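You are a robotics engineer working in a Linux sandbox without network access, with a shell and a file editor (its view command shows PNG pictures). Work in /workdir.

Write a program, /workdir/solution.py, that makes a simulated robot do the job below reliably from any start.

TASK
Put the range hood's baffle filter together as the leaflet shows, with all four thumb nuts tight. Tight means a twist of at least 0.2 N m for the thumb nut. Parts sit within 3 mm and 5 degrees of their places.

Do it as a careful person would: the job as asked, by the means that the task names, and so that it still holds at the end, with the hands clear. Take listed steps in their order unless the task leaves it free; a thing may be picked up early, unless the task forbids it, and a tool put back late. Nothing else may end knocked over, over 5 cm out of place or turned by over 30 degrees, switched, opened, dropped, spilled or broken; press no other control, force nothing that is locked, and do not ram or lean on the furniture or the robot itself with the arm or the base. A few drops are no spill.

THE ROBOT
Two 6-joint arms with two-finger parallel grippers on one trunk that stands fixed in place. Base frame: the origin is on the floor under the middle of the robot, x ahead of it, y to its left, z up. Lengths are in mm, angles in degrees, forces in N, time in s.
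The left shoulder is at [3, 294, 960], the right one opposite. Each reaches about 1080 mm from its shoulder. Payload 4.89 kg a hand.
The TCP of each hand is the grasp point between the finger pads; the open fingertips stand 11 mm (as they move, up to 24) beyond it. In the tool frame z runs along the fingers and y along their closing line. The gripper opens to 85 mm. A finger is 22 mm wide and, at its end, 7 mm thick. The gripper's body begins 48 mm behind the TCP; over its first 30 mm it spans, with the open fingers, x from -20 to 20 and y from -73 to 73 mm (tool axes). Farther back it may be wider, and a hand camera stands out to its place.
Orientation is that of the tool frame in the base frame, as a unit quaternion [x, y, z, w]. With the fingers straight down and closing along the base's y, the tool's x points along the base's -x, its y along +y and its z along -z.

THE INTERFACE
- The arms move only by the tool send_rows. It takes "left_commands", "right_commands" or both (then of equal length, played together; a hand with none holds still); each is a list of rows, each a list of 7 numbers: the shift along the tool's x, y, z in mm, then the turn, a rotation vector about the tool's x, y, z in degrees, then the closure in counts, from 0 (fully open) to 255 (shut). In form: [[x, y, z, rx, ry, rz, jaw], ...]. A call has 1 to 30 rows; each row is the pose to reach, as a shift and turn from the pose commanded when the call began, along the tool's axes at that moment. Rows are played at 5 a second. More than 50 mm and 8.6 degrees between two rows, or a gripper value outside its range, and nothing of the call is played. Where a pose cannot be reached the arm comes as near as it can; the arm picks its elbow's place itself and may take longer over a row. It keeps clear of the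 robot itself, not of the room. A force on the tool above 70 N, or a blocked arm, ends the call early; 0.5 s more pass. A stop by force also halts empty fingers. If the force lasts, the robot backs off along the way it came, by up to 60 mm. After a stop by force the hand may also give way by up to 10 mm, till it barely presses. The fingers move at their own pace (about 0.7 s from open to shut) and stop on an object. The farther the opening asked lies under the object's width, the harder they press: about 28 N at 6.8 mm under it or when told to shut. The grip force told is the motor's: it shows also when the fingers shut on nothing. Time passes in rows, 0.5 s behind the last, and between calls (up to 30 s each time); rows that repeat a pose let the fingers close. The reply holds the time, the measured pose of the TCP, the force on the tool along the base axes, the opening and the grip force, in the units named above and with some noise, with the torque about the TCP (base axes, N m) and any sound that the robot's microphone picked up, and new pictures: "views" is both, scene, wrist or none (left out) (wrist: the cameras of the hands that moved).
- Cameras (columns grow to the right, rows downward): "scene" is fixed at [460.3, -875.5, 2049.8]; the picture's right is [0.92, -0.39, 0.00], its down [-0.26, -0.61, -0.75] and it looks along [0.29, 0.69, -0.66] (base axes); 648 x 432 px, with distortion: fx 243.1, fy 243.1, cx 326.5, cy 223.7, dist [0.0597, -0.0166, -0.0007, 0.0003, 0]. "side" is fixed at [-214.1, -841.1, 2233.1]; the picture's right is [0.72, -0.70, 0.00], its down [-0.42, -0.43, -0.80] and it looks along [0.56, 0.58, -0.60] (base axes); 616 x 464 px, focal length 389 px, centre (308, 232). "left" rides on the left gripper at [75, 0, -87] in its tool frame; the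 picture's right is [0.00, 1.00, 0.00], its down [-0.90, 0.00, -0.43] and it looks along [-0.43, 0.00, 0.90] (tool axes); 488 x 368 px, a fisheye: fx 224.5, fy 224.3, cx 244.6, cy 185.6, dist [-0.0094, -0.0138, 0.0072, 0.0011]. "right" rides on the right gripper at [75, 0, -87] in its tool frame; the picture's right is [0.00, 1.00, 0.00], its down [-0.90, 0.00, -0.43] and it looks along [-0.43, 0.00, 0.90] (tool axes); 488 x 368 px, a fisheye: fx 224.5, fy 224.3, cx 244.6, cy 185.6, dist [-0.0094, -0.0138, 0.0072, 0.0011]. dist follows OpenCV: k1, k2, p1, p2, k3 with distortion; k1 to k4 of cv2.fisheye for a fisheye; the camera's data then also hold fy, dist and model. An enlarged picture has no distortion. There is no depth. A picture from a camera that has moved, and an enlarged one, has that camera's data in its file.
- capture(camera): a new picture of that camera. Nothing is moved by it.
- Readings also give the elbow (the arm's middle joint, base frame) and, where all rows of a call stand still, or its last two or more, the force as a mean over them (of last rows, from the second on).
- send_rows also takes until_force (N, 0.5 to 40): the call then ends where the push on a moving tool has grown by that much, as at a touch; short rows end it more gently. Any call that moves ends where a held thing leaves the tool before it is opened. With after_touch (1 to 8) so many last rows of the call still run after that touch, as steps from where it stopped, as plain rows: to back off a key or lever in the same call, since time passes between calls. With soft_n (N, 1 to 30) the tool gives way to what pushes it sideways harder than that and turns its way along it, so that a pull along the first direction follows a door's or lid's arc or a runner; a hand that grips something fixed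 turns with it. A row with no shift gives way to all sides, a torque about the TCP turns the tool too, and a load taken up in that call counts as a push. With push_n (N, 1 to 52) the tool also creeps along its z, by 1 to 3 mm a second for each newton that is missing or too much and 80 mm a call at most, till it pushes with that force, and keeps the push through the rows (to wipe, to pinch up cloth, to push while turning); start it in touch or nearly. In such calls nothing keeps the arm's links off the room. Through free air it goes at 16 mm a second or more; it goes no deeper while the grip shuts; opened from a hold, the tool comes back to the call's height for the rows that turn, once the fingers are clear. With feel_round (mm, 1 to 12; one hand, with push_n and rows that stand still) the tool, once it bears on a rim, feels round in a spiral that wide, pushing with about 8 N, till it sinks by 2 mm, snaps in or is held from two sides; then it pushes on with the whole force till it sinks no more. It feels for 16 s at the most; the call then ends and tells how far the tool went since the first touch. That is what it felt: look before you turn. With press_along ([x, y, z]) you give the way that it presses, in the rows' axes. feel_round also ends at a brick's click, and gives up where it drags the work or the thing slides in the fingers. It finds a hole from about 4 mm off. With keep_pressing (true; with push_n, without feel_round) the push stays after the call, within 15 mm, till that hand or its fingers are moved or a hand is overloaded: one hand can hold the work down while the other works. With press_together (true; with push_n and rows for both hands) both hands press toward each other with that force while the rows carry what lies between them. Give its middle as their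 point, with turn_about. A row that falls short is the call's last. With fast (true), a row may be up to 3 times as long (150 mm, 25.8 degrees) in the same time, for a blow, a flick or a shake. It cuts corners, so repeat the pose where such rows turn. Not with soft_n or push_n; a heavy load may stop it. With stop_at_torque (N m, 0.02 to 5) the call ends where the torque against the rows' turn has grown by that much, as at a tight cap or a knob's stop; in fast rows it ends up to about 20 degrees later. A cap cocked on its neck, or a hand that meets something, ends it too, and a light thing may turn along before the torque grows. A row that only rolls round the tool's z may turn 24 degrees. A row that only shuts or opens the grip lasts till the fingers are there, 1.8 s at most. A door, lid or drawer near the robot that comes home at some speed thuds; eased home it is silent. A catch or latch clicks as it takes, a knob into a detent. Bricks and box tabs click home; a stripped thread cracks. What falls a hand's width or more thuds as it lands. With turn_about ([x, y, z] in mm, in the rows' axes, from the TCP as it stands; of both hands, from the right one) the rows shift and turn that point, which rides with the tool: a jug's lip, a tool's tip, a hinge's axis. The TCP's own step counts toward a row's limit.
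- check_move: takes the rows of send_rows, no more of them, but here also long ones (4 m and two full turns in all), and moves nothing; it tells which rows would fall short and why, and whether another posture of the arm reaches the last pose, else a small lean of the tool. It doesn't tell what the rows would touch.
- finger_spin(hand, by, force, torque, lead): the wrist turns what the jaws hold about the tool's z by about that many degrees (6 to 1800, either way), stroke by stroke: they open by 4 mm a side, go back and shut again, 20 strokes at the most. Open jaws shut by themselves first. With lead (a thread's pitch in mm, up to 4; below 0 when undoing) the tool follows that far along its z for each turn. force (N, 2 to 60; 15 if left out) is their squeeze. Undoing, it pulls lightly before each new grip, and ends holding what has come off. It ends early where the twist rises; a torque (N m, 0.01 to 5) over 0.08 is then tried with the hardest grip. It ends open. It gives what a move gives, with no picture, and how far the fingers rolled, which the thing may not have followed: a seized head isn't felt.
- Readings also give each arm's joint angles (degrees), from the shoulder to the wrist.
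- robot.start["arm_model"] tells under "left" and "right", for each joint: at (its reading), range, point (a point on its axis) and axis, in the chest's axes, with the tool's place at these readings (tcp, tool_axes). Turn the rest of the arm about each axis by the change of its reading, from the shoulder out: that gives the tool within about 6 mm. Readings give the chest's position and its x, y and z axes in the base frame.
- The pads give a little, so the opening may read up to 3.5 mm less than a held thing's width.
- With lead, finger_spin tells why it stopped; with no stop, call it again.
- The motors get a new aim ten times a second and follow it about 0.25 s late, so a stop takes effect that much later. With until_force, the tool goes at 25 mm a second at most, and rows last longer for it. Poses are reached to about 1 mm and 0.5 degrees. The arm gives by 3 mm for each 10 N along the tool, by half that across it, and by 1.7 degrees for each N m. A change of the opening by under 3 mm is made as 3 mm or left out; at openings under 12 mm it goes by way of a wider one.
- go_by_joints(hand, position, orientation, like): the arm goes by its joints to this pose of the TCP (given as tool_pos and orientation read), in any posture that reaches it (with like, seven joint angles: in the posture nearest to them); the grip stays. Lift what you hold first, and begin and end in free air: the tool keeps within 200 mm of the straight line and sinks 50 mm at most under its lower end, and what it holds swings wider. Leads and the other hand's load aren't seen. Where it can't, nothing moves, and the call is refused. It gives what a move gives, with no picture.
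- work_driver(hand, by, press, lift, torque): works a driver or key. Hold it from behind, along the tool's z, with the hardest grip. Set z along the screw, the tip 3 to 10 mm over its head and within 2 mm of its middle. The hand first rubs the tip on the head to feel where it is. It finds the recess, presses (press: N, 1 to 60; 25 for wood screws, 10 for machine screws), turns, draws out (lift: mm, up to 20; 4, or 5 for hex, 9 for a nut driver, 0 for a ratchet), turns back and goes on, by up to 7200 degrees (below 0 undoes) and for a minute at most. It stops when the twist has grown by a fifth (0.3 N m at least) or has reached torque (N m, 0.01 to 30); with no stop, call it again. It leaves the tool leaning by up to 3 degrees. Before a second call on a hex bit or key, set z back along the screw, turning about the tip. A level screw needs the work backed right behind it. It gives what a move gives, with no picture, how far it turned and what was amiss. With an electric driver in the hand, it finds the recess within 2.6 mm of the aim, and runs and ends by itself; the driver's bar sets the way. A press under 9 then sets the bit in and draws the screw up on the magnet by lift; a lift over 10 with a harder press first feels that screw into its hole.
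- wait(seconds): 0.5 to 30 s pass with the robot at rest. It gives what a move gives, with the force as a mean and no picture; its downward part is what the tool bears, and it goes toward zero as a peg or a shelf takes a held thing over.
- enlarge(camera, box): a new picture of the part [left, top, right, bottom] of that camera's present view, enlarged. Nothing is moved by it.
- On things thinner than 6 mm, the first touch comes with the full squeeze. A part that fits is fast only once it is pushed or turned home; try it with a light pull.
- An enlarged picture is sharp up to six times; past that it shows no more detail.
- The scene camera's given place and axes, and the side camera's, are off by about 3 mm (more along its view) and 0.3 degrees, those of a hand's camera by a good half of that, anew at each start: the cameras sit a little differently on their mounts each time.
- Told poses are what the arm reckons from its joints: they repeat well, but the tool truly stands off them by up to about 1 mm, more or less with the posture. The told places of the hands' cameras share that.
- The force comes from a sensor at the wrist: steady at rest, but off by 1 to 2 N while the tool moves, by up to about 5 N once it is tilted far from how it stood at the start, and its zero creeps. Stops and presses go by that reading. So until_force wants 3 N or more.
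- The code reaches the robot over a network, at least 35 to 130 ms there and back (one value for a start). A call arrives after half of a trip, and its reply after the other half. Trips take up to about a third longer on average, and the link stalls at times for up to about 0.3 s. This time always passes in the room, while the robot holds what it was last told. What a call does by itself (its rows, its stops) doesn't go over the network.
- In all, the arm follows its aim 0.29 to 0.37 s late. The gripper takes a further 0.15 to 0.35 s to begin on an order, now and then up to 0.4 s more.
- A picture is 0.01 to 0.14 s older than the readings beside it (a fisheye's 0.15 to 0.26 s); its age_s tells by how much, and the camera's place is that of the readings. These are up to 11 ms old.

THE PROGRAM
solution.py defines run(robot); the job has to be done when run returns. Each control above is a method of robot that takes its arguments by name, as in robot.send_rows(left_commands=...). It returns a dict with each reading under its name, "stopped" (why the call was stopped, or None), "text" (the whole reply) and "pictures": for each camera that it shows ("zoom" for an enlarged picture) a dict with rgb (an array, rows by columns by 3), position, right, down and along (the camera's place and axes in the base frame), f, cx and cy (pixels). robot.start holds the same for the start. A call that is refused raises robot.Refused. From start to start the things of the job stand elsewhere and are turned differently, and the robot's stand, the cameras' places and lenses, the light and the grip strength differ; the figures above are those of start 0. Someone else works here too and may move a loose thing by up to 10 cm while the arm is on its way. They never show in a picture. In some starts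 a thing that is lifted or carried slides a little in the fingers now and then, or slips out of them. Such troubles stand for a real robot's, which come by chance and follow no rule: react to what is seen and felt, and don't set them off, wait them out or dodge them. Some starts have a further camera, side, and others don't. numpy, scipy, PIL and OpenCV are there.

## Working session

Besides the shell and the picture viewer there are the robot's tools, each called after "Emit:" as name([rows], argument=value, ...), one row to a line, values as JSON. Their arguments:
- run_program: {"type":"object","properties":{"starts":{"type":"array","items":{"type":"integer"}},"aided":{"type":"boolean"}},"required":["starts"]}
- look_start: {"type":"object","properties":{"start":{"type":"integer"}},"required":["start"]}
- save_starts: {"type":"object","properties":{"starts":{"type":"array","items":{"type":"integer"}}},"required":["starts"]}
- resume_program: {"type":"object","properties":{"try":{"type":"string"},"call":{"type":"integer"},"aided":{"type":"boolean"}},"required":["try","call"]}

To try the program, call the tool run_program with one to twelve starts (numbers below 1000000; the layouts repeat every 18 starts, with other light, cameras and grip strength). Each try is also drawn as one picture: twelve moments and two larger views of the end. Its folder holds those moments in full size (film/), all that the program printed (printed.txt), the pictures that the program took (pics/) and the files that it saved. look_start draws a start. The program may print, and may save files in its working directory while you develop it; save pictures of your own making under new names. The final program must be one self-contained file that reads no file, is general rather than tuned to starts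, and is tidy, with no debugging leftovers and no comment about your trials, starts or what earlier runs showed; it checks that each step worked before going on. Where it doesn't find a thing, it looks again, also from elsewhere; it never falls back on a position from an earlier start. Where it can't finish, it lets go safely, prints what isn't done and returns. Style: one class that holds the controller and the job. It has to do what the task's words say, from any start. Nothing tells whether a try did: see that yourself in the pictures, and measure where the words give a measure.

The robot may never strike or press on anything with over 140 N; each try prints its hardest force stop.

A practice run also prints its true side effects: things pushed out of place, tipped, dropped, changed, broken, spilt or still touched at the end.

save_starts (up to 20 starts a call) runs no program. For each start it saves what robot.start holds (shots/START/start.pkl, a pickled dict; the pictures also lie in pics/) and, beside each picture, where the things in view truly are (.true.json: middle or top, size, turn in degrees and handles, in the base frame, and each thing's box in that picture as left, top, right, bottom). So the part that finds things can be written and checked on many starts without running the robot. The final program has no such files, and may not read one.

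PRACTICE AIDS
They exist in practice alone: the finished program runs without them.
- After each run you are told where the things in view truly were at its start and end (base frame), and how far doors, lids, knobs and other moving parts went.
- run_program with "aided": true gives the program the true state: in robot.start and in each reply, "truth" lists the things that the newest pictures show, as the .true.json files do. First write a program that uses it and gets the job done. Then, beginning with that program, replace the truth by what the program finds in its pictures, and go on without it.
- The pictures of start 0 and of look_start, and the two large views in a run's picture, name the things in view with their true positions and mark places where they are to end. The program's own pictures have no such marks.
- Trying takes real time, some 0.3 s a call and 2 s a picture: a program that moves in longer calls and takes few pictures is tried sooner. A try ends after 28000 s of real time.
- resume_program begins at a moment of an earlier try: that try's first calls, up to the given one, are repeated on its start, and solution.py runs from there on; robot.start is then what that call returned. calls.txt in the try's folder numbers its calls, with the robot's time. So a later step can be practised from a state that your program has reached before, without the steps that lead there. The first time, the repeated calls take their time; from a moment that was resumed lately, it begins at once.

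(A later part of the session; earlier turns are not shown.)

```bash
cd /workdir && cat chk.py; echo ------; cat chk2.py | head -40; echo -----; cat inc.py; ls; ls tries 2>/dev/null | tail -5
```

```text
import numpy as np, itertools, sys
from scipy.optimize import least_squares
R={
200:"854 -246 -83;864 -337 -83,859 -292 -83,849 -200 97,854 -246 -83,844 -154 97;847 -177 -84,857 -268 -83,852 -223 -84,861 -314 -83;922 -238 -83,786 -254 -83;936 -359,772 -132,801 -375,907 -116",
201:"810 -153 -86;817 -245 -86,813 -199 -85,810 -153 -86,807 -108 -86,804 -61 -86;806 -84 -86,815 -221 -86,812 -175 -86,809 -130 -86;878 -148 -86,742 -159 -86;733 -36,887 -270,751 -280,869 -26",
202:"835 -183 -81;821 -92 99,842 -228 -80,851 -274 -80,834 -184 -81,828 -137 -81;832 -160 -81,846 -251 -80,824 -114 -81,838 -205 -81;903 -172 -81,767 -195 99;922 -293,748 -73,788 -315,882 -51",
203:"823 -176 -86;831 -268 -85,828 -223 -86,824 -177 -86,817 -85 94,821 -131 94;819 -107 -86,822 -153 -86,826 -199 95,829 -244 94;892 -171 -86,755 -182 -86;882 -49,900 -293,765 -304,746 -59",
204:"831 -151 -74;856 -239 -74,844 -194 -74,832 -151 106,820 -106 -74,807 -62 106;826 -129 -75,837 -172 -74,813 -84 -75,850 -216 -74;766 -170 -74,897 -133 -75;733 -51,930 -250,863 -14,799 -287",
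205:"835 -191 -81;851 -282 -80,843 -237 -81,835 -191 -81,828 -147 -81,821 -101 99;832 -169 -81,846 -259 99,825 -124 -81,839 -213 -81;902 -180 -81,767 -203 -81;922 -301,748 -82,788 -323,882 -60",
206:"806 -149 -89;807 -242 -89,807 -196 -89,806 -57 91,805 -150 -89,805 -104 -89;806 -126 -89,807 -171 -89,806 -80 -89,807 -218 -89;737 -151 -89,874 -148 -90;872 -26,739 -273,736 -28,875 -271",
207:"820 -195 96;830 -286 -84,825 -240 -84,815 -149 96,819 -195 -84,810 -103 96;822 -217 -84,826 -263 -84,812 -126 -84,817 -172 -84;887 -187 -84,752 -201 -84;739 -80,900 -309,874 -66,765 -324",
208:"814 -191 -89;815 -283 -89,814 -236 -89,813 -145 -89,813 -191 -89,813 -98 91;813 -168 -90,814 -213 -89,813 -121 -89,815 -260 -89;883 -189 -89,746 -190 -89;881 -67,747 -314,745 -69,883 -312",
209:"801 -193 -84;810 -284 -84,805 -239 -84,796 -148 -84,800 -192 -84,791 -101 96;793 -124 -84,803 -216 -84,798 -169 -84,807 -261 96;733 -199 -84,868 -186 -84;856 -64,721 -77,745 -321,880 -308",
210:"820 -187 -91;818 -279 -91,820 -188 -91,819 -234 -91,820 -141 -91,821 -95 89;818 -255 -91,821 -164 -91,821 -118 -91,819 -209 -91;888 -188 -91,752 -186 -91;750 -308,754 -63,890 -66,886 -311",
211:"830 -187 -84;841 -278 -83,829 -187 96,826 -141 -84,820 -95 -83,836 -233 96;832 -209 -84,837 -255 96,823 -118 -84,828 -163 -84;898 -180 -84,762 -195 -84;776 -316,884 -57,748 -73,911 -301"}
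S=[[(0,y) for y in(-92,-46,0,46,92)],[(0,y) for y in(69,23,-23,-69)],[(-68,0),(68,0)],[(x,y) for x in(-68,68) for y in(-123,123)]]
for k,v in R.items():
    g=[[list(map(float,p.split())) for p in q.split(',')] for q in v.split(';')]
    f=g[0][0]; a=np.radians((f[2]+90+90)%180-90); M=np.array([[np.cos(a),-np.sin(a)],[np.sin(a),np.cos(a)]])
    out=[]
    for parts,seats in zip(g[1:],S):
        d=np.linalg.norm(((np.array(parts)[:,:2]-f[:2])@M)[:,None]-np.array(seats),axis=-1)
        assert len(set(d.argmin(1)))==len(seats)
        out.append(round(d.min(1).max(),1))
    ang=max(abs((p[2]-f[2]+90)%180-90) for q in g[1:4] for p in q)
    print(k,'worst mm (trough, cover, bar, nut)',out,'worst deg',ang)
------
import numpy as np, itertools, sys
from scipy.optimize import least_squares
R={
212:"837 -190 -79;854 -281 -79,846 -236 -79,828 -145 -79,820 -100 -79,837 -191 -79;842 -212 -79,849 -258 101,825 -122 -79,833 -168 -79;904 -177 -79,770 -203 -79;748 -83,882 -57,793 -323,927 -298",
213:"816 -180 -93;811 -273 -93,815 -180 -92,820 -88 87,814 -226 -93,818 -134 -92;819 -110 -93,816 -156 -93,812 -248 -93,814 -202 -93;883 -183 -93,748 -176 -93;754 -55,742 -299,878 -306,890 -61",
214:"811 -193 -98;800 -284 -98,805 -240 -98,825 -103 82,811 -193 -98,817 -148 -98;822 -125 -98,808 -215 -98,815 -170 -98,803 -262 82;879 -202 -98,743 -185 -98;761 -63,862 -324,727 -305,896 -82",
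215:"822 -193 -88;825 -285 -88,823 -238 -88,822 -192 92,820 -147 -88,820 -101 91;821 -169 92,823 -215 92,820 -124 92,824 -261 92;890 -191 92,754 -194 -88;751 -72,894 -313,758 -317,887 -68",
216:"839 -186 100;855 -276 -80,847 -231 -80,832 -140 -80,838 -186 -80,824 -95 100;828 -118 -80,843 -207 -80,850 -253 -80,835 -162 -80;906 -174 -80,771 -198 -80;885 -53,751 -77,927 -295,793 -318",
217:"809 -198 -91;807 -290 -91,808 -245 -91,808 -198 -91,810 -106 -91,809 -152 -91;810 -130 -91,808 -175 -91,806 -267 -91,807 -220 89;876 -199 89,741 -197 -91;738 -319,879 -77,874 -322,743 -74",
3110:"837 -190 -80;853 -281 -80,845 -236 -80,829 -144 -80,821 -99 -80,837 -189 -80;832 -167 -80,848 -258 100,825 -121 -80,840 -212 -80;904 -179 -80,770 -202 -80;749 -81,883 -58,791 -322,925 -299",
4121:"820 -192 -88;824 -285 -88,822 -239 -88,820 -193 92,818 -147 -88,817 -100 92;821 -214 92,820 -169 92,818 -122 92,823 -261 92;888 -189 93,753 -194 -88;893 -312,748 -72,757 -317,884 -67",
5132:"855 -246 -84;865 -337 -83,860 -292 -84,851 -200 96,854 -246 -84,845 -154 96;848 -177 -84,853 -222 -84,861 -314 -84,857 -269 -84;922 -239 -84,786 -254 -84;935 -360,774 -131,800 -375,909 -117",
6143:"821 -178 -86;828 -270 -86,825 -223 -86,821 -178 -86,815 -86 94,819 -132 94;817 -109 -86,820 -154 -86,823 -200 94,826 -246 94;889 -173 -86,752 -183 -86;761 -305,880 -51,897 -295,745 -60",
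7154:"803 -153 -91;802 -244 -91,802 -153 -91,806 -61 89,801 -198 -91,804 -107 -91;804 -129 -91,802 -175 -91,805 -84 -91,802 -221 -91;734 -152 -91,871 -154 -91;873 -32,732 -274,868 -277,737 -29",
8165:"801 -192 -85;809 -283 -85,804 -239 -85,797 -147 -85,800 -193 -85,793 -101 95;795 -123 -85,802 -214 -85,798 -168 -85,806 -260 95;733 -198 -85,869 -186 -85;858 -64,722 -76,744 -320,879 -308"}
S=[[(0,y) for y in(-92,-46,0,46,92)],[(0,y) for y in(69,23,-23,-69)],[(-68,0),(68,0)],[(x,y) for x in(-68,68) for y in(-123,123)]]
for k,v in R.items():
    g=[[list(map(float,p.split())) for p in q.split(',')] for q in v.split(';')]
    f=g[0][0]; a=np.radians((f[2]+90+90)%180-90); M=np.array([[np.cos(a),-np.sin(a)],[np.sin(a),np.cos(a)]])
    out=[]
    for parts,seats in zip(g[1:],S):
        d=np.linalg.norm(((np.array(parts)[:,:2]-f[:2])@M)[:,None]-np.array(seats),axis=-1)
        assert len(set(d.argmin(1)))==len(seats)
        out.append(round(d.min(1).max(),1))
    ang=max(abs((p[2]-f[2]+90)%180-90) for q in g[1:4] for p in q)
    print(k,'worst mm (trough, cover, bar, nut)',out,'worst deg',ang)
-----
import json,glob,sys,numpy as np
from PIL import Image, ImageDraw
rows=[]
for run in sys.argv[1:]:
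    fs=sorted(glob.glob(f'runs/{run}/pics/*_right.json'))
    J=[json.load(open(f)) for f in fs]
    yaw=[np.degrees(np.arctan2(-j['right'][0],j['right'][1])) for j in J]
    for i in range(len(J)-2):
        if abs(yaw[i]-95)<2 and abs(yaw[i+1])<2 and abs(yaw[i+2]+95)<2:
            print(run,fs[i].split('/')[-1],[ (f.split('/')[-1][:3],j['position']) for f,j in zip(fs[i-4:i+2],J[i-4:i+2])])
            rows.append((run,[fs[k].replace('.json','.png') for k in (i-3,i-2,i-1,i+1)]))
W,H=400,302
im=Image.new('RGB',(W*4,H*len(rows)))
for r,(run,ps) in enumerate(rows):
    for c,p in enumerate(ps):
        a=Image.open(p).convert('RGB').resize((W,H)); ImageDraw.Draw(a).text((3,3),run[4:]+' '+p.split('/')[-1][:3],fill=(255,255,0)); im.paste(a,(c*W,r*H))
im.save('v/inc.png')
an1.py
an2.py
an3.py
an4.py
an5.py
an6.py
an7.py
ba.py
ba2.py
build.py
chk.py
chk2.py
core.py
dev.py
devhooks.py
e1.py
e2.py
e3.py
explib.py
fall.py
g1.py
g2.py
g3.py
geo1.py
h1.py
inc.py
job.py
job_consts.py
mont.py
mv.py
old
p.out
pics
runs
s13_4.pkl
s6_11.pkl
shots
sm.py
solution.py
st030.pkl
start0
sv.py
t1.py
t10.py
t11.py
t12.py
t13.py
t2.py
t3.py
t4.py
t5.py
t6.py
t7.pkl
t7.py
t7a.txt
t7b.pkl
t7b.txt
t7c.txt
t7d.txt
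t8.py
t9.py
tr.py
v
vis.py
x1.py
x10.py
x11.py
x12.py
x13.py
x14.py
x2.py
x3.py
x4.py
x5.py
x6.py
x7.py
x8.py
x9.py
xlib.py
zz.py
```

```bash
cd /workdir && cp solution.py old/final_b.py && cp core.py old/core_b.py && cp fall.py old/fall_b.py && cp job.py old/job_b.py && sed -n 1,420p solution.py
```

```text
"""Puts a range hood's baffle filter together: five troughs, four covers, two bars and four thumb nuts on a frame.

Everything is found in the hand cameras' pictures, by laying the parts' known shapes on the edges there. Each part is
felt on its seat before the next one is taken. Lengths are in mm, angles in degrees, and poses are 4 x 4 matrices.
"""

import collections
import functools
import itertools

import cv2
import numpy as np
from scipy.optimize import least_squares
from scipy.spatial.transform import Rotation

# ---------------------------------------------------------------- poses

UP = np.array([0.0, 0.0, 1.0])


def pose(place=(0, 0, 0), turn=None):
    """A 4 x 4 pose from a place and a rotation matrix."""
    result = np.eye(4)
    result[:3, 3] = place
    if turn is not None:
        result[:3, :3] = turn
    return result


def rotation(vector):
    """The matrix of a rotation vector in degrees."""
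    return cv2.Rodrigues(np.radians(np.asarray(vector, float)))[0]


def moved(where, step):
    """The pose shifted by step[:3] and turned by step[3:], in its own axes."""
    return where @ pose(step[:3], rotation(step[3:]))


def step_between(start, end):
    """The step with which moved() leads from one pose to the other."""
    change = np.linalg.inv(start) @ end
    return np.r_[change[:3, 3], Rotation.from_matrix(change[:3, :3]).as_rotvec(degrees=True)]


def level(x, y, z, yaw=0.0):
    """The pose of a thing that lies flat."""
    return pose((x, y, z), rotation([0, 0, yaw]))


def yaw_of(where):
    """The heading of a thing or a tool, told from its y axis."""
    return np.degrees(np.arctan2(-where[0, 1], where[1, 1]))


def wrapped(angle, period=360):
    return (angle + period / 2) % period - period / 2


def apply(where, points):
    return np.asarray(points, float) @ where[:3, :3].T + where[:3, 3]


def raised(where, height):
    return pose((0, 0, height)) @ where


def swung(where, pivot, angle):
    """The pose turned about the upright through a point."""
    foot = np.array([*pivot[:2], 0])
    return level(*foot, angle) @ pose(-foot) @ where


def apart(a, b):
    """The level distance between two poses."""
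    return np.linalg.norm(a[:2, 3] - b[:2, 3])


def downward(x, y, z, yaw=0.0, pitch=0.0, bank=0.0):
    """A tool pose with the fingers down. At yaw 0 the camera is on the robot's side; pitch swings the tips away from it."""
    return level(x, y, z, yaw) @ pose(turn=rotation([bank, 0, 0]) @ rotation([0, 180 - pitch, 0]))


def stance_of(tool):
    """The six numbers from which downward() makes this tool pose."""
    return np.r_[tool[:3, 3], yaw_of(tool), np.degrees([np.arctan2(-tool[2, 0], -tool[2, 2]), np.arcsin(tool[2, 1])])]


# ---------------------------------------------------------------- the robot

ARM_BASE = {"left": np.array([60.0, 420.0, 960.0]), "right": np.array([60.0, -420.0, 960.0])}
ARM_LENGTH, ARM_OFFSET, WRIST_LINK, WRIST_TO_TCP = 817.0, 134.0, 100.0, 242.0
FOREARM_LEFT_LIMIT = 200.0
WIDE_OPEN = 85.0
RIB_SETBACK = 6.5  # the fingers are thin for this far from their tips; behind that each has a rib on its back


def arm_posture(hand, tool):
    """The way from the arm's base to the end of its forearm, and the arm's heading, with the tool there."""
    wrist = tool[:3, 3] - WRIST_TO_TCP * tool[:3, 2] - ARM_BASE[hand]
    aside = np.arcsin(min(1.0, ARM_OFFSET / np.hypot(*wrist[:2])))
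    heading = np.arctan2(wrist[1], wrist[0]) + (aside if hand == "left" else -aside)
    across = np.array([-np.sin(heading), np.cos(heading), 0])
    link = np.cross(tool[:3, 2], across)
    return wrist - across * (wrist @ across) - WRIST_LINK * link / np.linalg.norm(link), np.degrees(heading)


def reaches(hand, tool, stretch=0.987):
    """Whether the arm gets the tool there within that share of its length, and with its wrist's roll well in range."""
    forearm_end, heading = arm_posture(hand, tool)
    return np.linalg.norm(forearm_end) <= stretch * ARM_LENGTH and abs(wrapped(yaw_of(tool) - heading)) < 125


def clears_counter(hand, tool):
    """Whether the forearm keeps away from the kitchen counter, and the things on it, beyond the table's left end."""
    return ARM_BASE[hand][1] + arm_posture(hand, tool)[0][1] < FOREARM_LEFT_LIMIT


def drawn_in(hand, tool):
    """The tool pose, drawn toward the arm's base as far as it takes to be reached."""
    way = (ARM_BASE[hand] - tool[:3, 3]) * (1, 1, 0)
    nearer = (pose(way / np.linalg.norm(way) * distance) @ tool for distance in range(0, 300, 2))
    return next((where for where in nearer if reaches(hand, where)), tool)


def jaw_counts(opening):
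    return round(3 * (WIDE_OPEN - opening))


def fingertip(opening):
    """How far the fingertips stand beyond the TCP at this opening."""
    return np.interp(opening, [0, 25, 36, 48, 58, 72, 85], [24.2, 23.8, 22.9, 21.2, 19.2, 15.5, 11.0])


def pressing_on(point, yaw, pitch):
    """The tool pose with which the lowest edge of the shut fingertips lies at this point."""
    return moved(downward(*point, yaw, pitch), (-11, 0, -fingertip(0), 0, 0, 0))


def hand_boxes(opening):
    """Boxes round the fingers, their links and the gripper's body, in the tool frame."""
    half, tip = opening / 2, fingertip(opening)
    one_side = np.array([[(-11.5, half - 0.5, tip - 39), (11.5, half + 7.5, tip + 0.5)],
                         [(-8, half + 6, tip - 45), (8, half + 14.5, tip - RIB_SETBACK)],
                         [(-20, half / 2 + 4, -90), (20, half + 35, tip - 42)],
                         [(-40, 0, -140), (24, 42, -52)]])
    return np.sort(np.vstack([one_side, one_side * (1, -1, 1)]), axis=1)


def box_points(boxes, counts=(3, 3, 3)):
    """A grid of points through each of the boxes, so many along each axis."""
    shares = np.array(list(itertools.product(*(np.linspace(0, 1, count) for count in counts))))
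    return np.vstack([low + shares * (high - low) for low, high in np.asarray(boxes, float)])


@functools.lru_cache(maxsize=None)
def hand_points(opening):
    """Points all over the hand, its camera included, in the tool frame."""
    return box_points([*hand_boxes(opening), [(24, -22, -110), (95, 22, -70)]])


# ---------------------------------------------------------------- the parts
# Each part's origin is the middle of its underside. Troughs, covers and bars are long in x; the frame is long in y.


def line(a, b, weight=1.0, spacing=2.5, facing=UP):
    """Samples of a straight edge. Columns: point, tangent, the way it has to face to be seen, weight."""
    a, b = np.array(a, float), np.array(b, float)
    length = np.linalg.norm(b - a)
    count = max(2, int(length / spacing))
    shares = ((np.arange(count) + 0.5) / count)[:, None]
    return np.hstack([a + shares * (b - a), np.tile(np.r_[(b - a) / length, facing, weight], (count, 1))])


def ring(x, y, z, radius, count, foot=False):
    """Samples of a level circle; the foot of a cylinder shows on its near side only."""
    angle = (np.arange(count) + 0.5) * 2 * np.pi / count
    out = np.stack([np.cos(angle), np.sin(angle), 0 * angle], 1)
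    facing = out if foot else np.tile(UP, (count, 1))
    return np.hstack([(x, y, z) + radius * out, np.cross(UP, out), facing, np.ones((count, 1))])


def arch(y, radius, count):
    """Samples of an upper quarter of a wheel's rim; it shows from above and from that side of the wheel."""
    angle = (np.arange(count) + 0.5) * np.pi / 2 / count
    out = np.stack([np.cos(angle), 0 * angle, np.sin(angle)], 1)
    return np.hstack([(0, y, radius) + radius * out, np.cross((0, 1, 0), out), out + (0, 2, 0), np.ones((count, 1))])


def plain_end(x, half_width, z):
    """Samples just inside a part's end, where its face is plain: contrast there speaks against a fit."""
    return np.vstack([line((x - inset, 0, z), (x - inset, half_width, z), -2.5) for inset in np.arange(2, 9, 1.2)])


def mirrored(size, edges, boxes):
    """A whole shape from the edges and the solid boxes of its quarter at positive x and y."""
    edges, boxes = np.vstack(edges), np.array(boxes, float)
    signs = [np.array([sx, sy, 1.0]) for sx in (1, -1) for sy in (1, -1)]
    return {"size": np.array(size, float),
            "edges": np.vstack([edges * np.r_[sign, sign, sign, 1] for sign in signs]),
            "boxes": np.unique(np.sort(np.vstack([boxes * sign for sign in signs]), axis=1), axis=0)}


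FLOOR, CROSSPIECE, DIVIDER, RIM, STUD_TIP = 5.0, 12.0, 25.0, 27.0, 46.0
TOP = {"trough": 1.8, "cover": 15.0, "bar": 9.0, "nut": 15.0,  # the height of the plain upper face
       "channel on edge": 36.0, "bar on edge": 16.0, "upturned nut": 10.2, "nut on edge": 25.0}

SHAPES = {
    "frame": mirrored(
        (160, 268, RIM),
        [line((80.1, 0, RIM), (80.1, 134, RIM), 0.5), line((80, 0, -1), (80, 134, -1), 0.3), line((76.1, 0, RIM), (76.1, 114, RIM), 0.5),
         line((44.1, 0, FLOOR - 0.3), (44.1, 124, FLOOR - 0.3)), line((52.1, 114, RIM), (52.1, 134, RIM)),
         line((52, 113.8, RIM), (76, 113.8, RIM)), line((52, 134.2, RIM), (80, 134.2, RIM)), ring(68.2, 123, STUD_TIP, 2, 10),
         *(line((0, y, CROSSPIECE - 0.3), (44, y, CROSSPIECE - 0.3)) for y in (124.5, 134.2)),
         *(line((55, y + side, DIVIDER), (76, y + side, DIVIDER)) for y in (23, 69) for side in (-2.6, 2.6))],
        [[(76.1, -134, 0), (80, 134, RIM)], [(44.1, -134, 0), (76.1, 134, FLOOR - 0.3)], [(52.1, 114, 0), (76.1, 134, RIM)],
         [(-44, 124.5, 0), (44, 134, CROSSPIECE - 0.3)], [(65, 120, 0), (71, 126, STUD_TIP)],
         *([(46, y - 2.5, 0), (76, y + 2.5, DIVIDER)] for y in (23, 69))]),
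    "trough": mirrored(
        (150, 36, 15),
        [line((0, 18, 15), (75, 18, 15)), line((0, 16.2, 15), (75, 16.2, 15)), line((0, 18, 0), (75, 18, 0), 0.5),
         line((75.2, 0, 1.8), (75.2, 16, 1.8), 2, 1.5), plain_end(75, 12, 1.8)],
        [[(-75, 16.2, 0), (75, 18, 15)], [(-75, -18, 0), (75, 18, 1.8)]]),
    "cover": mirrored(
        (150, 36, 15),
        [line((0, 18, 15), (75, 18, 15)), line((0, 18, 0), (75, 18, 0), 0.5), line((75, 0, 15), (75, 17, 15), 1, 1.5),
         ring(51, 0, 15, 3.2, 12)[:6], plain_end(75, 12, 15)],
        [[(-75, -18, 0), (75, 18, 15)]]),
    "bar": mirrored(
        (268, 16, 9),
        [*(line((0, 8, z), (134, 8, z)) for z in (0, 9)), *(line((134, 0, z), (134, 8, z), 2, 1.5) for z in (0, 9)),
         ring(123, 0, 9, 3.7, 16)[:8]],
        [[(-134, -8, 0), (134, 8, 9)]]),
    "nut": mirrored(
        (27, 27, 15),
        [ring(0, 0, 15, 13.4, 48)[:12], ring(0, 0, 4.8, 13.4, 48, foot=True)[:12], ring(0, 0, 15, 3.3, 16)[:4]],
        [[(-9.5, -9.5, 5), (9.5, 9.5, 15)]]),
    "upturned nut": mirrored(
        (27, 27, 15),
        [ring(0, 0, 10.2, 13.4, 48)[:12], ring(0, 0, 0, 13.4, 48, foot=True)[:12], ring(0, 0, 14, 8, 32)[:8]],
        [[(-9.5, -9.5, 0), (9.5, 9.5, 10)]]),
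    "nut on edge": mirrored(
        (27, 15, 27),
        [arch(5.1, 13.4, 12), line((13.4, 0, 13.4), (13.4, 5, 13.4), 1.5, 1.2)],
        [[(-9.5, -5, 4), (9.5, 5, 23)]]),
    "channel on edge": {"size": np.array([150.0, 15.0, 36.0])},
    "bar on edge": {"size": np.array([268.0, 9.0, 16.0])},
}

# The shapes that a part can take when it falls. Upside down, a trough has a cover's shape, and a cover a trough's.
POSTURES = {"trough": ("trough", "cover", "channel on edge"), "cover": ("cover", "trough", "channel on edge"),
            "bar": ("bar", "bar on edge"), "nut": ("nut", "upturned nut", "nut on edge")}
ROUND = ("nut", "upturned nut")

# The leaflet's steps in their order: each part's kind and its seat in the frame. A nut's yaw is where the hand begins to turn it.
STEPS = ([("trough", level(0, y, FLOOR)) for y in (-92, -46, 0, 46, 92)]
         + [("cover", level(0, y, RIM - 15)) for y in (69, 23, -23, -69)]
         + [("bar", level(x, 0, RIM, 90)) for x in (-68, 68)]
         + [("nut", level(x, y, RIM + 9, 85)) for x, y in ((68, 123), (-68, -123), (-68, 123), (68, -123))])


def footprint(kind, where, margin=0.0):
    """The corners of a part's outline on the table."""
    half = SHAPES[kind]["size"] / 2 + margin
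    return apply(where, half * [(1, 1, 0), (1, -1, 0), (-1, -1, 0), (-1, 1, 0)])[:, :2].astype(np.float32)


def overlap(a, b):
    """How much of the smaller of two outlines lies within the other."""
    return cv2.intersectConvexConvex(a, b)[0] / min(cv2.contourArea(a), cv2.contourArea(b))


# ---------------------------------------------------------------- pictures


def make_view(picture, tool, opening, mount):
    """What is needed of a hand camera's picture; mount corrects the camera's told pose."""
    axes = Rotation.from_matrix(np.stack([picture["right"], picture["down"], picture["along"]], 1)).as_matrix()
    told = pose(picture["position"], axes)
    return {"rgb": cv2.GaussianBlur(np.asarray(picture["rgb"], np.float32), (0, 0), 0.7),
            "told": told, "camera": told @ mount, "tool": tool, "opening": opening,
            "focal": np.array([picture["f"], picture.get("fy", picture["f"])]),
            "centre": np.array([picture["cx"], picture["cy"]]) - 0.6,
            "dist": np.array(picture["dist"]) if picture.get("model") == "fisheye" else None}


def project(view, points):
    """The pixels of base-frame points."""
    local = (points - view["camera"][:3, 3]) @ view["camera"][:3, :3]
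    if view["dist"] is None:
        flat = local[..., :2] / np.maximum(local[..., 2:], 1e-3)
    else:
        radius = np.hypot(local[..., 0], local[..., 1]) + 1e-9
        angle = np.arctan2(radius, local[..., 2])
        bent = angle * np.polyval(np.r_[view["dist"][::-1], 1], angle ** 2)
        flat = local[..., :2] * (bent / radius)[..., None]
    return flat * view["focal"] + view["centre"]


def in_picture(view, pixels, margin):
    height, width = view["rgb"].shape[:2]
    inside = np.all((pixels > margin) & (pixels < np.array([width, height]) - 1 - margin), axis=-1)
    if view["dist"] is not None:
        inside &= np.linalg.norm(pixels - view["centre"], axis=-1) < width / 2 - 5 - margin
    return inside


def in_sight(view, points, solids=(), margin=1):
    """Which points the picture shows, past the hand and the solids (pairs of kind and pose)."""
    seen = in_picture(view, project(view, points), margin)
    for boxes, where in [(hand_boxes(view["opening"]), view["tool"])] + [(SHAPES[kind]["boxes"], at) for kind, at in solids]:
        back = np.linalg.inv(where)
        eye = apply(back, view["camera"][:3, 3])
        rays = apply(back, points) - eye
        scale = 1 / np.where(np.abs(rays) < 1e-9, 1e-9, rays)
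        for low, high in boxes:
            a, b = (low + 0.25 - eye) * scale, (high - 0.25 - eye) * scale
            enter, leave = np.minimum(a, b).max(-1), np.maximum(a, b).min(-1)
            seen &= ~((enter < leave) & (enter < 1) & (leave > 0))
    return seen


def sample(view, pixels):
    """The colours at a two-dimensional array of pixels."""
    pixels = pixels.astype(np.float32)
    return cv2.remap(view["rgb"], pixels[..., 0], pixels[..., 1], cv2.INTER_LINEAR, borderMode=cv2.BORDER_REPLICATE)


# ---------------------------------------------------------------- laying a shape on a picture's edges

PROFILE_STEP = 0.5


def edge_profiles(view, kind, where, solids, reach, plain=False):
    """For each visible edge sample, the picture's contrast along the edge's normal, reach mm to either side."""
    edges = SHAPES[kind]["edges"]
    points = apply(where, edges[:, :3])
    to_eye = view["camera"][:3, 3] - points
    seen = (np.sum(edges[:, 6:9] @ where[:3, :3].T * to_eye, 1) > 0) & ((edges[:, 9] > 0) | plain)
    seen &= in_sight(view, points, [(kind, where), *solids], margin=4)
    if seen.sum() < 8:
        return None
    edges, points = edges[seen], points[seen]
    pixels = project(view, points)
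    along = project(view, points + 0.5 * edges[:, 3:6] @ where[:3, :3].T) - pixels
    along /= np.linalg.norm(along, axis=1, keepdims=True) + 1e-9
    normal = along[:, ::-1] * (1, -1)
    slope = np.stack([np.sum((project(view, apply(moved(where, step), edges[:, :3])) - pixels) * normal, 1) / 0.05
                      for step in 0.05 * np.eye(6)], 1)
    per_mm = view["focal"][0] / np.linalg.norm(to_eye[seen], axis=1)
    count = int(np.ceil((reach * per_mm.max() + 3) / PROFILE_STEP))
    offsets = np.arange(-count - 1, count + 2) * PROFILE_STEP
    grid = pixels[:, None] + offsets[None, :, None] * normal[:, None]
    colours = np.mean([sample(view, grid + shift * (per_mm[:, None] * along)[:, None])
                       for shift in (-0.6, -0.3, 0, 0.3, 0.6)], axis=0)
    change = (colours[:, 2:] - colours[:, :-2]) / (2 * PROFILE_STEP)
    contrast = np.hypot(change.mean(2), change[..., 0] - change[..., 2]) / (colours.mean((1, 2))[:, None] + 30)
    contrast *= in_picture(view, grid[:, 1:-1], 1)
    return {"points": edges[:, :3], "weight": edges[:, 9], "pixels": pixels, "normal": normal, "slope": slope,
            "per_mm": per_mm, "offsets": offsets[1:-1], "contrast": contrast}


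def strength(contrast):
    return contrast / (contrast + 0.05)


def best_step(profile, steps, blur):
    """Of the trial steps, the one that lays the most edge samples on contrast."""
    score = strength(profile["contrast"]).astype(np.float32)
    score = cv2.GaussianBlur(score, (0, 1), max(blur * np.median(profile["per_mm"]), 0.4) / PROFILE_STEP)
    index = np.rint((steps @ profile["slope"].T - profile["offsets"][0]) / PROFILE_STEP).astype(int)
    index = np.clip(index, 0, score.shape[1] - 1)
    return steps[np.argmax(score[np.arange(len(score)), index] @ profile["weight"])]


def nearest_edges(profile, expected, gate):
    """For each sample, the offset and the strength of the best contrast peak near the expected offset."""
    contrast, offsets = profile["contrast"], profile["offsets"]
    before, here, after = contrast[:, :-2], contrast[:, 1:-1], contrast[:, 2:]
    peak = (here >= before) & (here > after)
    at = offsets[1:-1] + PROFILE_STEP * 0.5 * (before - after) / np.minimum(before - 2 * here + after, -1e-9)
    score = np.where(peak, strength(here) * np.exp(-0.5 * ((at - expected[:, None]) / gate[:, None]) ** 2), 0)
    rows, best = np.arange(len(score)), score.argmax(1)
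    return np.where(score[rows, best] > 1e-4, at[rows, best], expected), score[rows, best]


def search_edges(view, kind, where, search, solids):
    """The pose, within the search's shifts and turns, at which a part's shape best meets the picture's edges."""
    search = np.array(search, float)
    while (reach := search[:3].max()) > 0.7:
        sweep = np.radians(search[3:].max()) * SHAPES[kind]["size"].max() / 2
        profile = edge_profiles(view, kind, where, solids, 1.5 * reach + sweep, plain=True)
        if profile is None:
            break
        steps = np.stack(np.meshgrid(*(np.linspace(-far, far, 13 if far else 1) for far in search)), -1).reshape(-1, 6)
        where = moved(where, best_step(profile, steps, reach / 8))
        search = search / 3.5
    return where


def settle(view, kind, where, guess, give, solids):
    """Draw a part's shape onto the nearest edges, as far from the guess as give lets it.

    The result's quality tells how well all edges are matched, and ends how well the worse of the ends in
    view is; both are 0 where too little is in view.
    """
    prior = 1 / np.array(give, float) ** 2
    for gates in ((1.0, 0.7, 0.5), (0.5, 0.35, 0.3, 0.3)):
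        profile = edge_profiles(view, kind, where, solids, 2.5)
        if profile is None:
            return {"pose": guess, "quality": 0.0, "ends": 0.0}
        so_far, step, slope = step_between(guess, where), np.zeros(6), profile["slope"]
        for gate in gates:
            found, score = nearest_edges(profile, slope @ step, np.hypot(gate * profile["per_mm"], 0.6))
            weight = profile["weight"] * score / (0.25 * np.hypot(profile["per_mm"], 2.5)) ** 2
            step = np.linalg.solve(slope.T @ (slope * weight[:, None]) + np.diag(prior), slope.T @ (weight * found) - prior * so_far)
        where = moved(where, step)
    ends = [score[side * profile["points"][:, 0] > SHAPES[kind]["size"][0] / 2 - 3] for side in (1, -1)]
    return {"pose": where, "quality": np.average(score, weights=profile["weight"]),
            "ends": min((end.mean() for end in ends if len(end) >= 5), default=0.0), "weight": weight,
```

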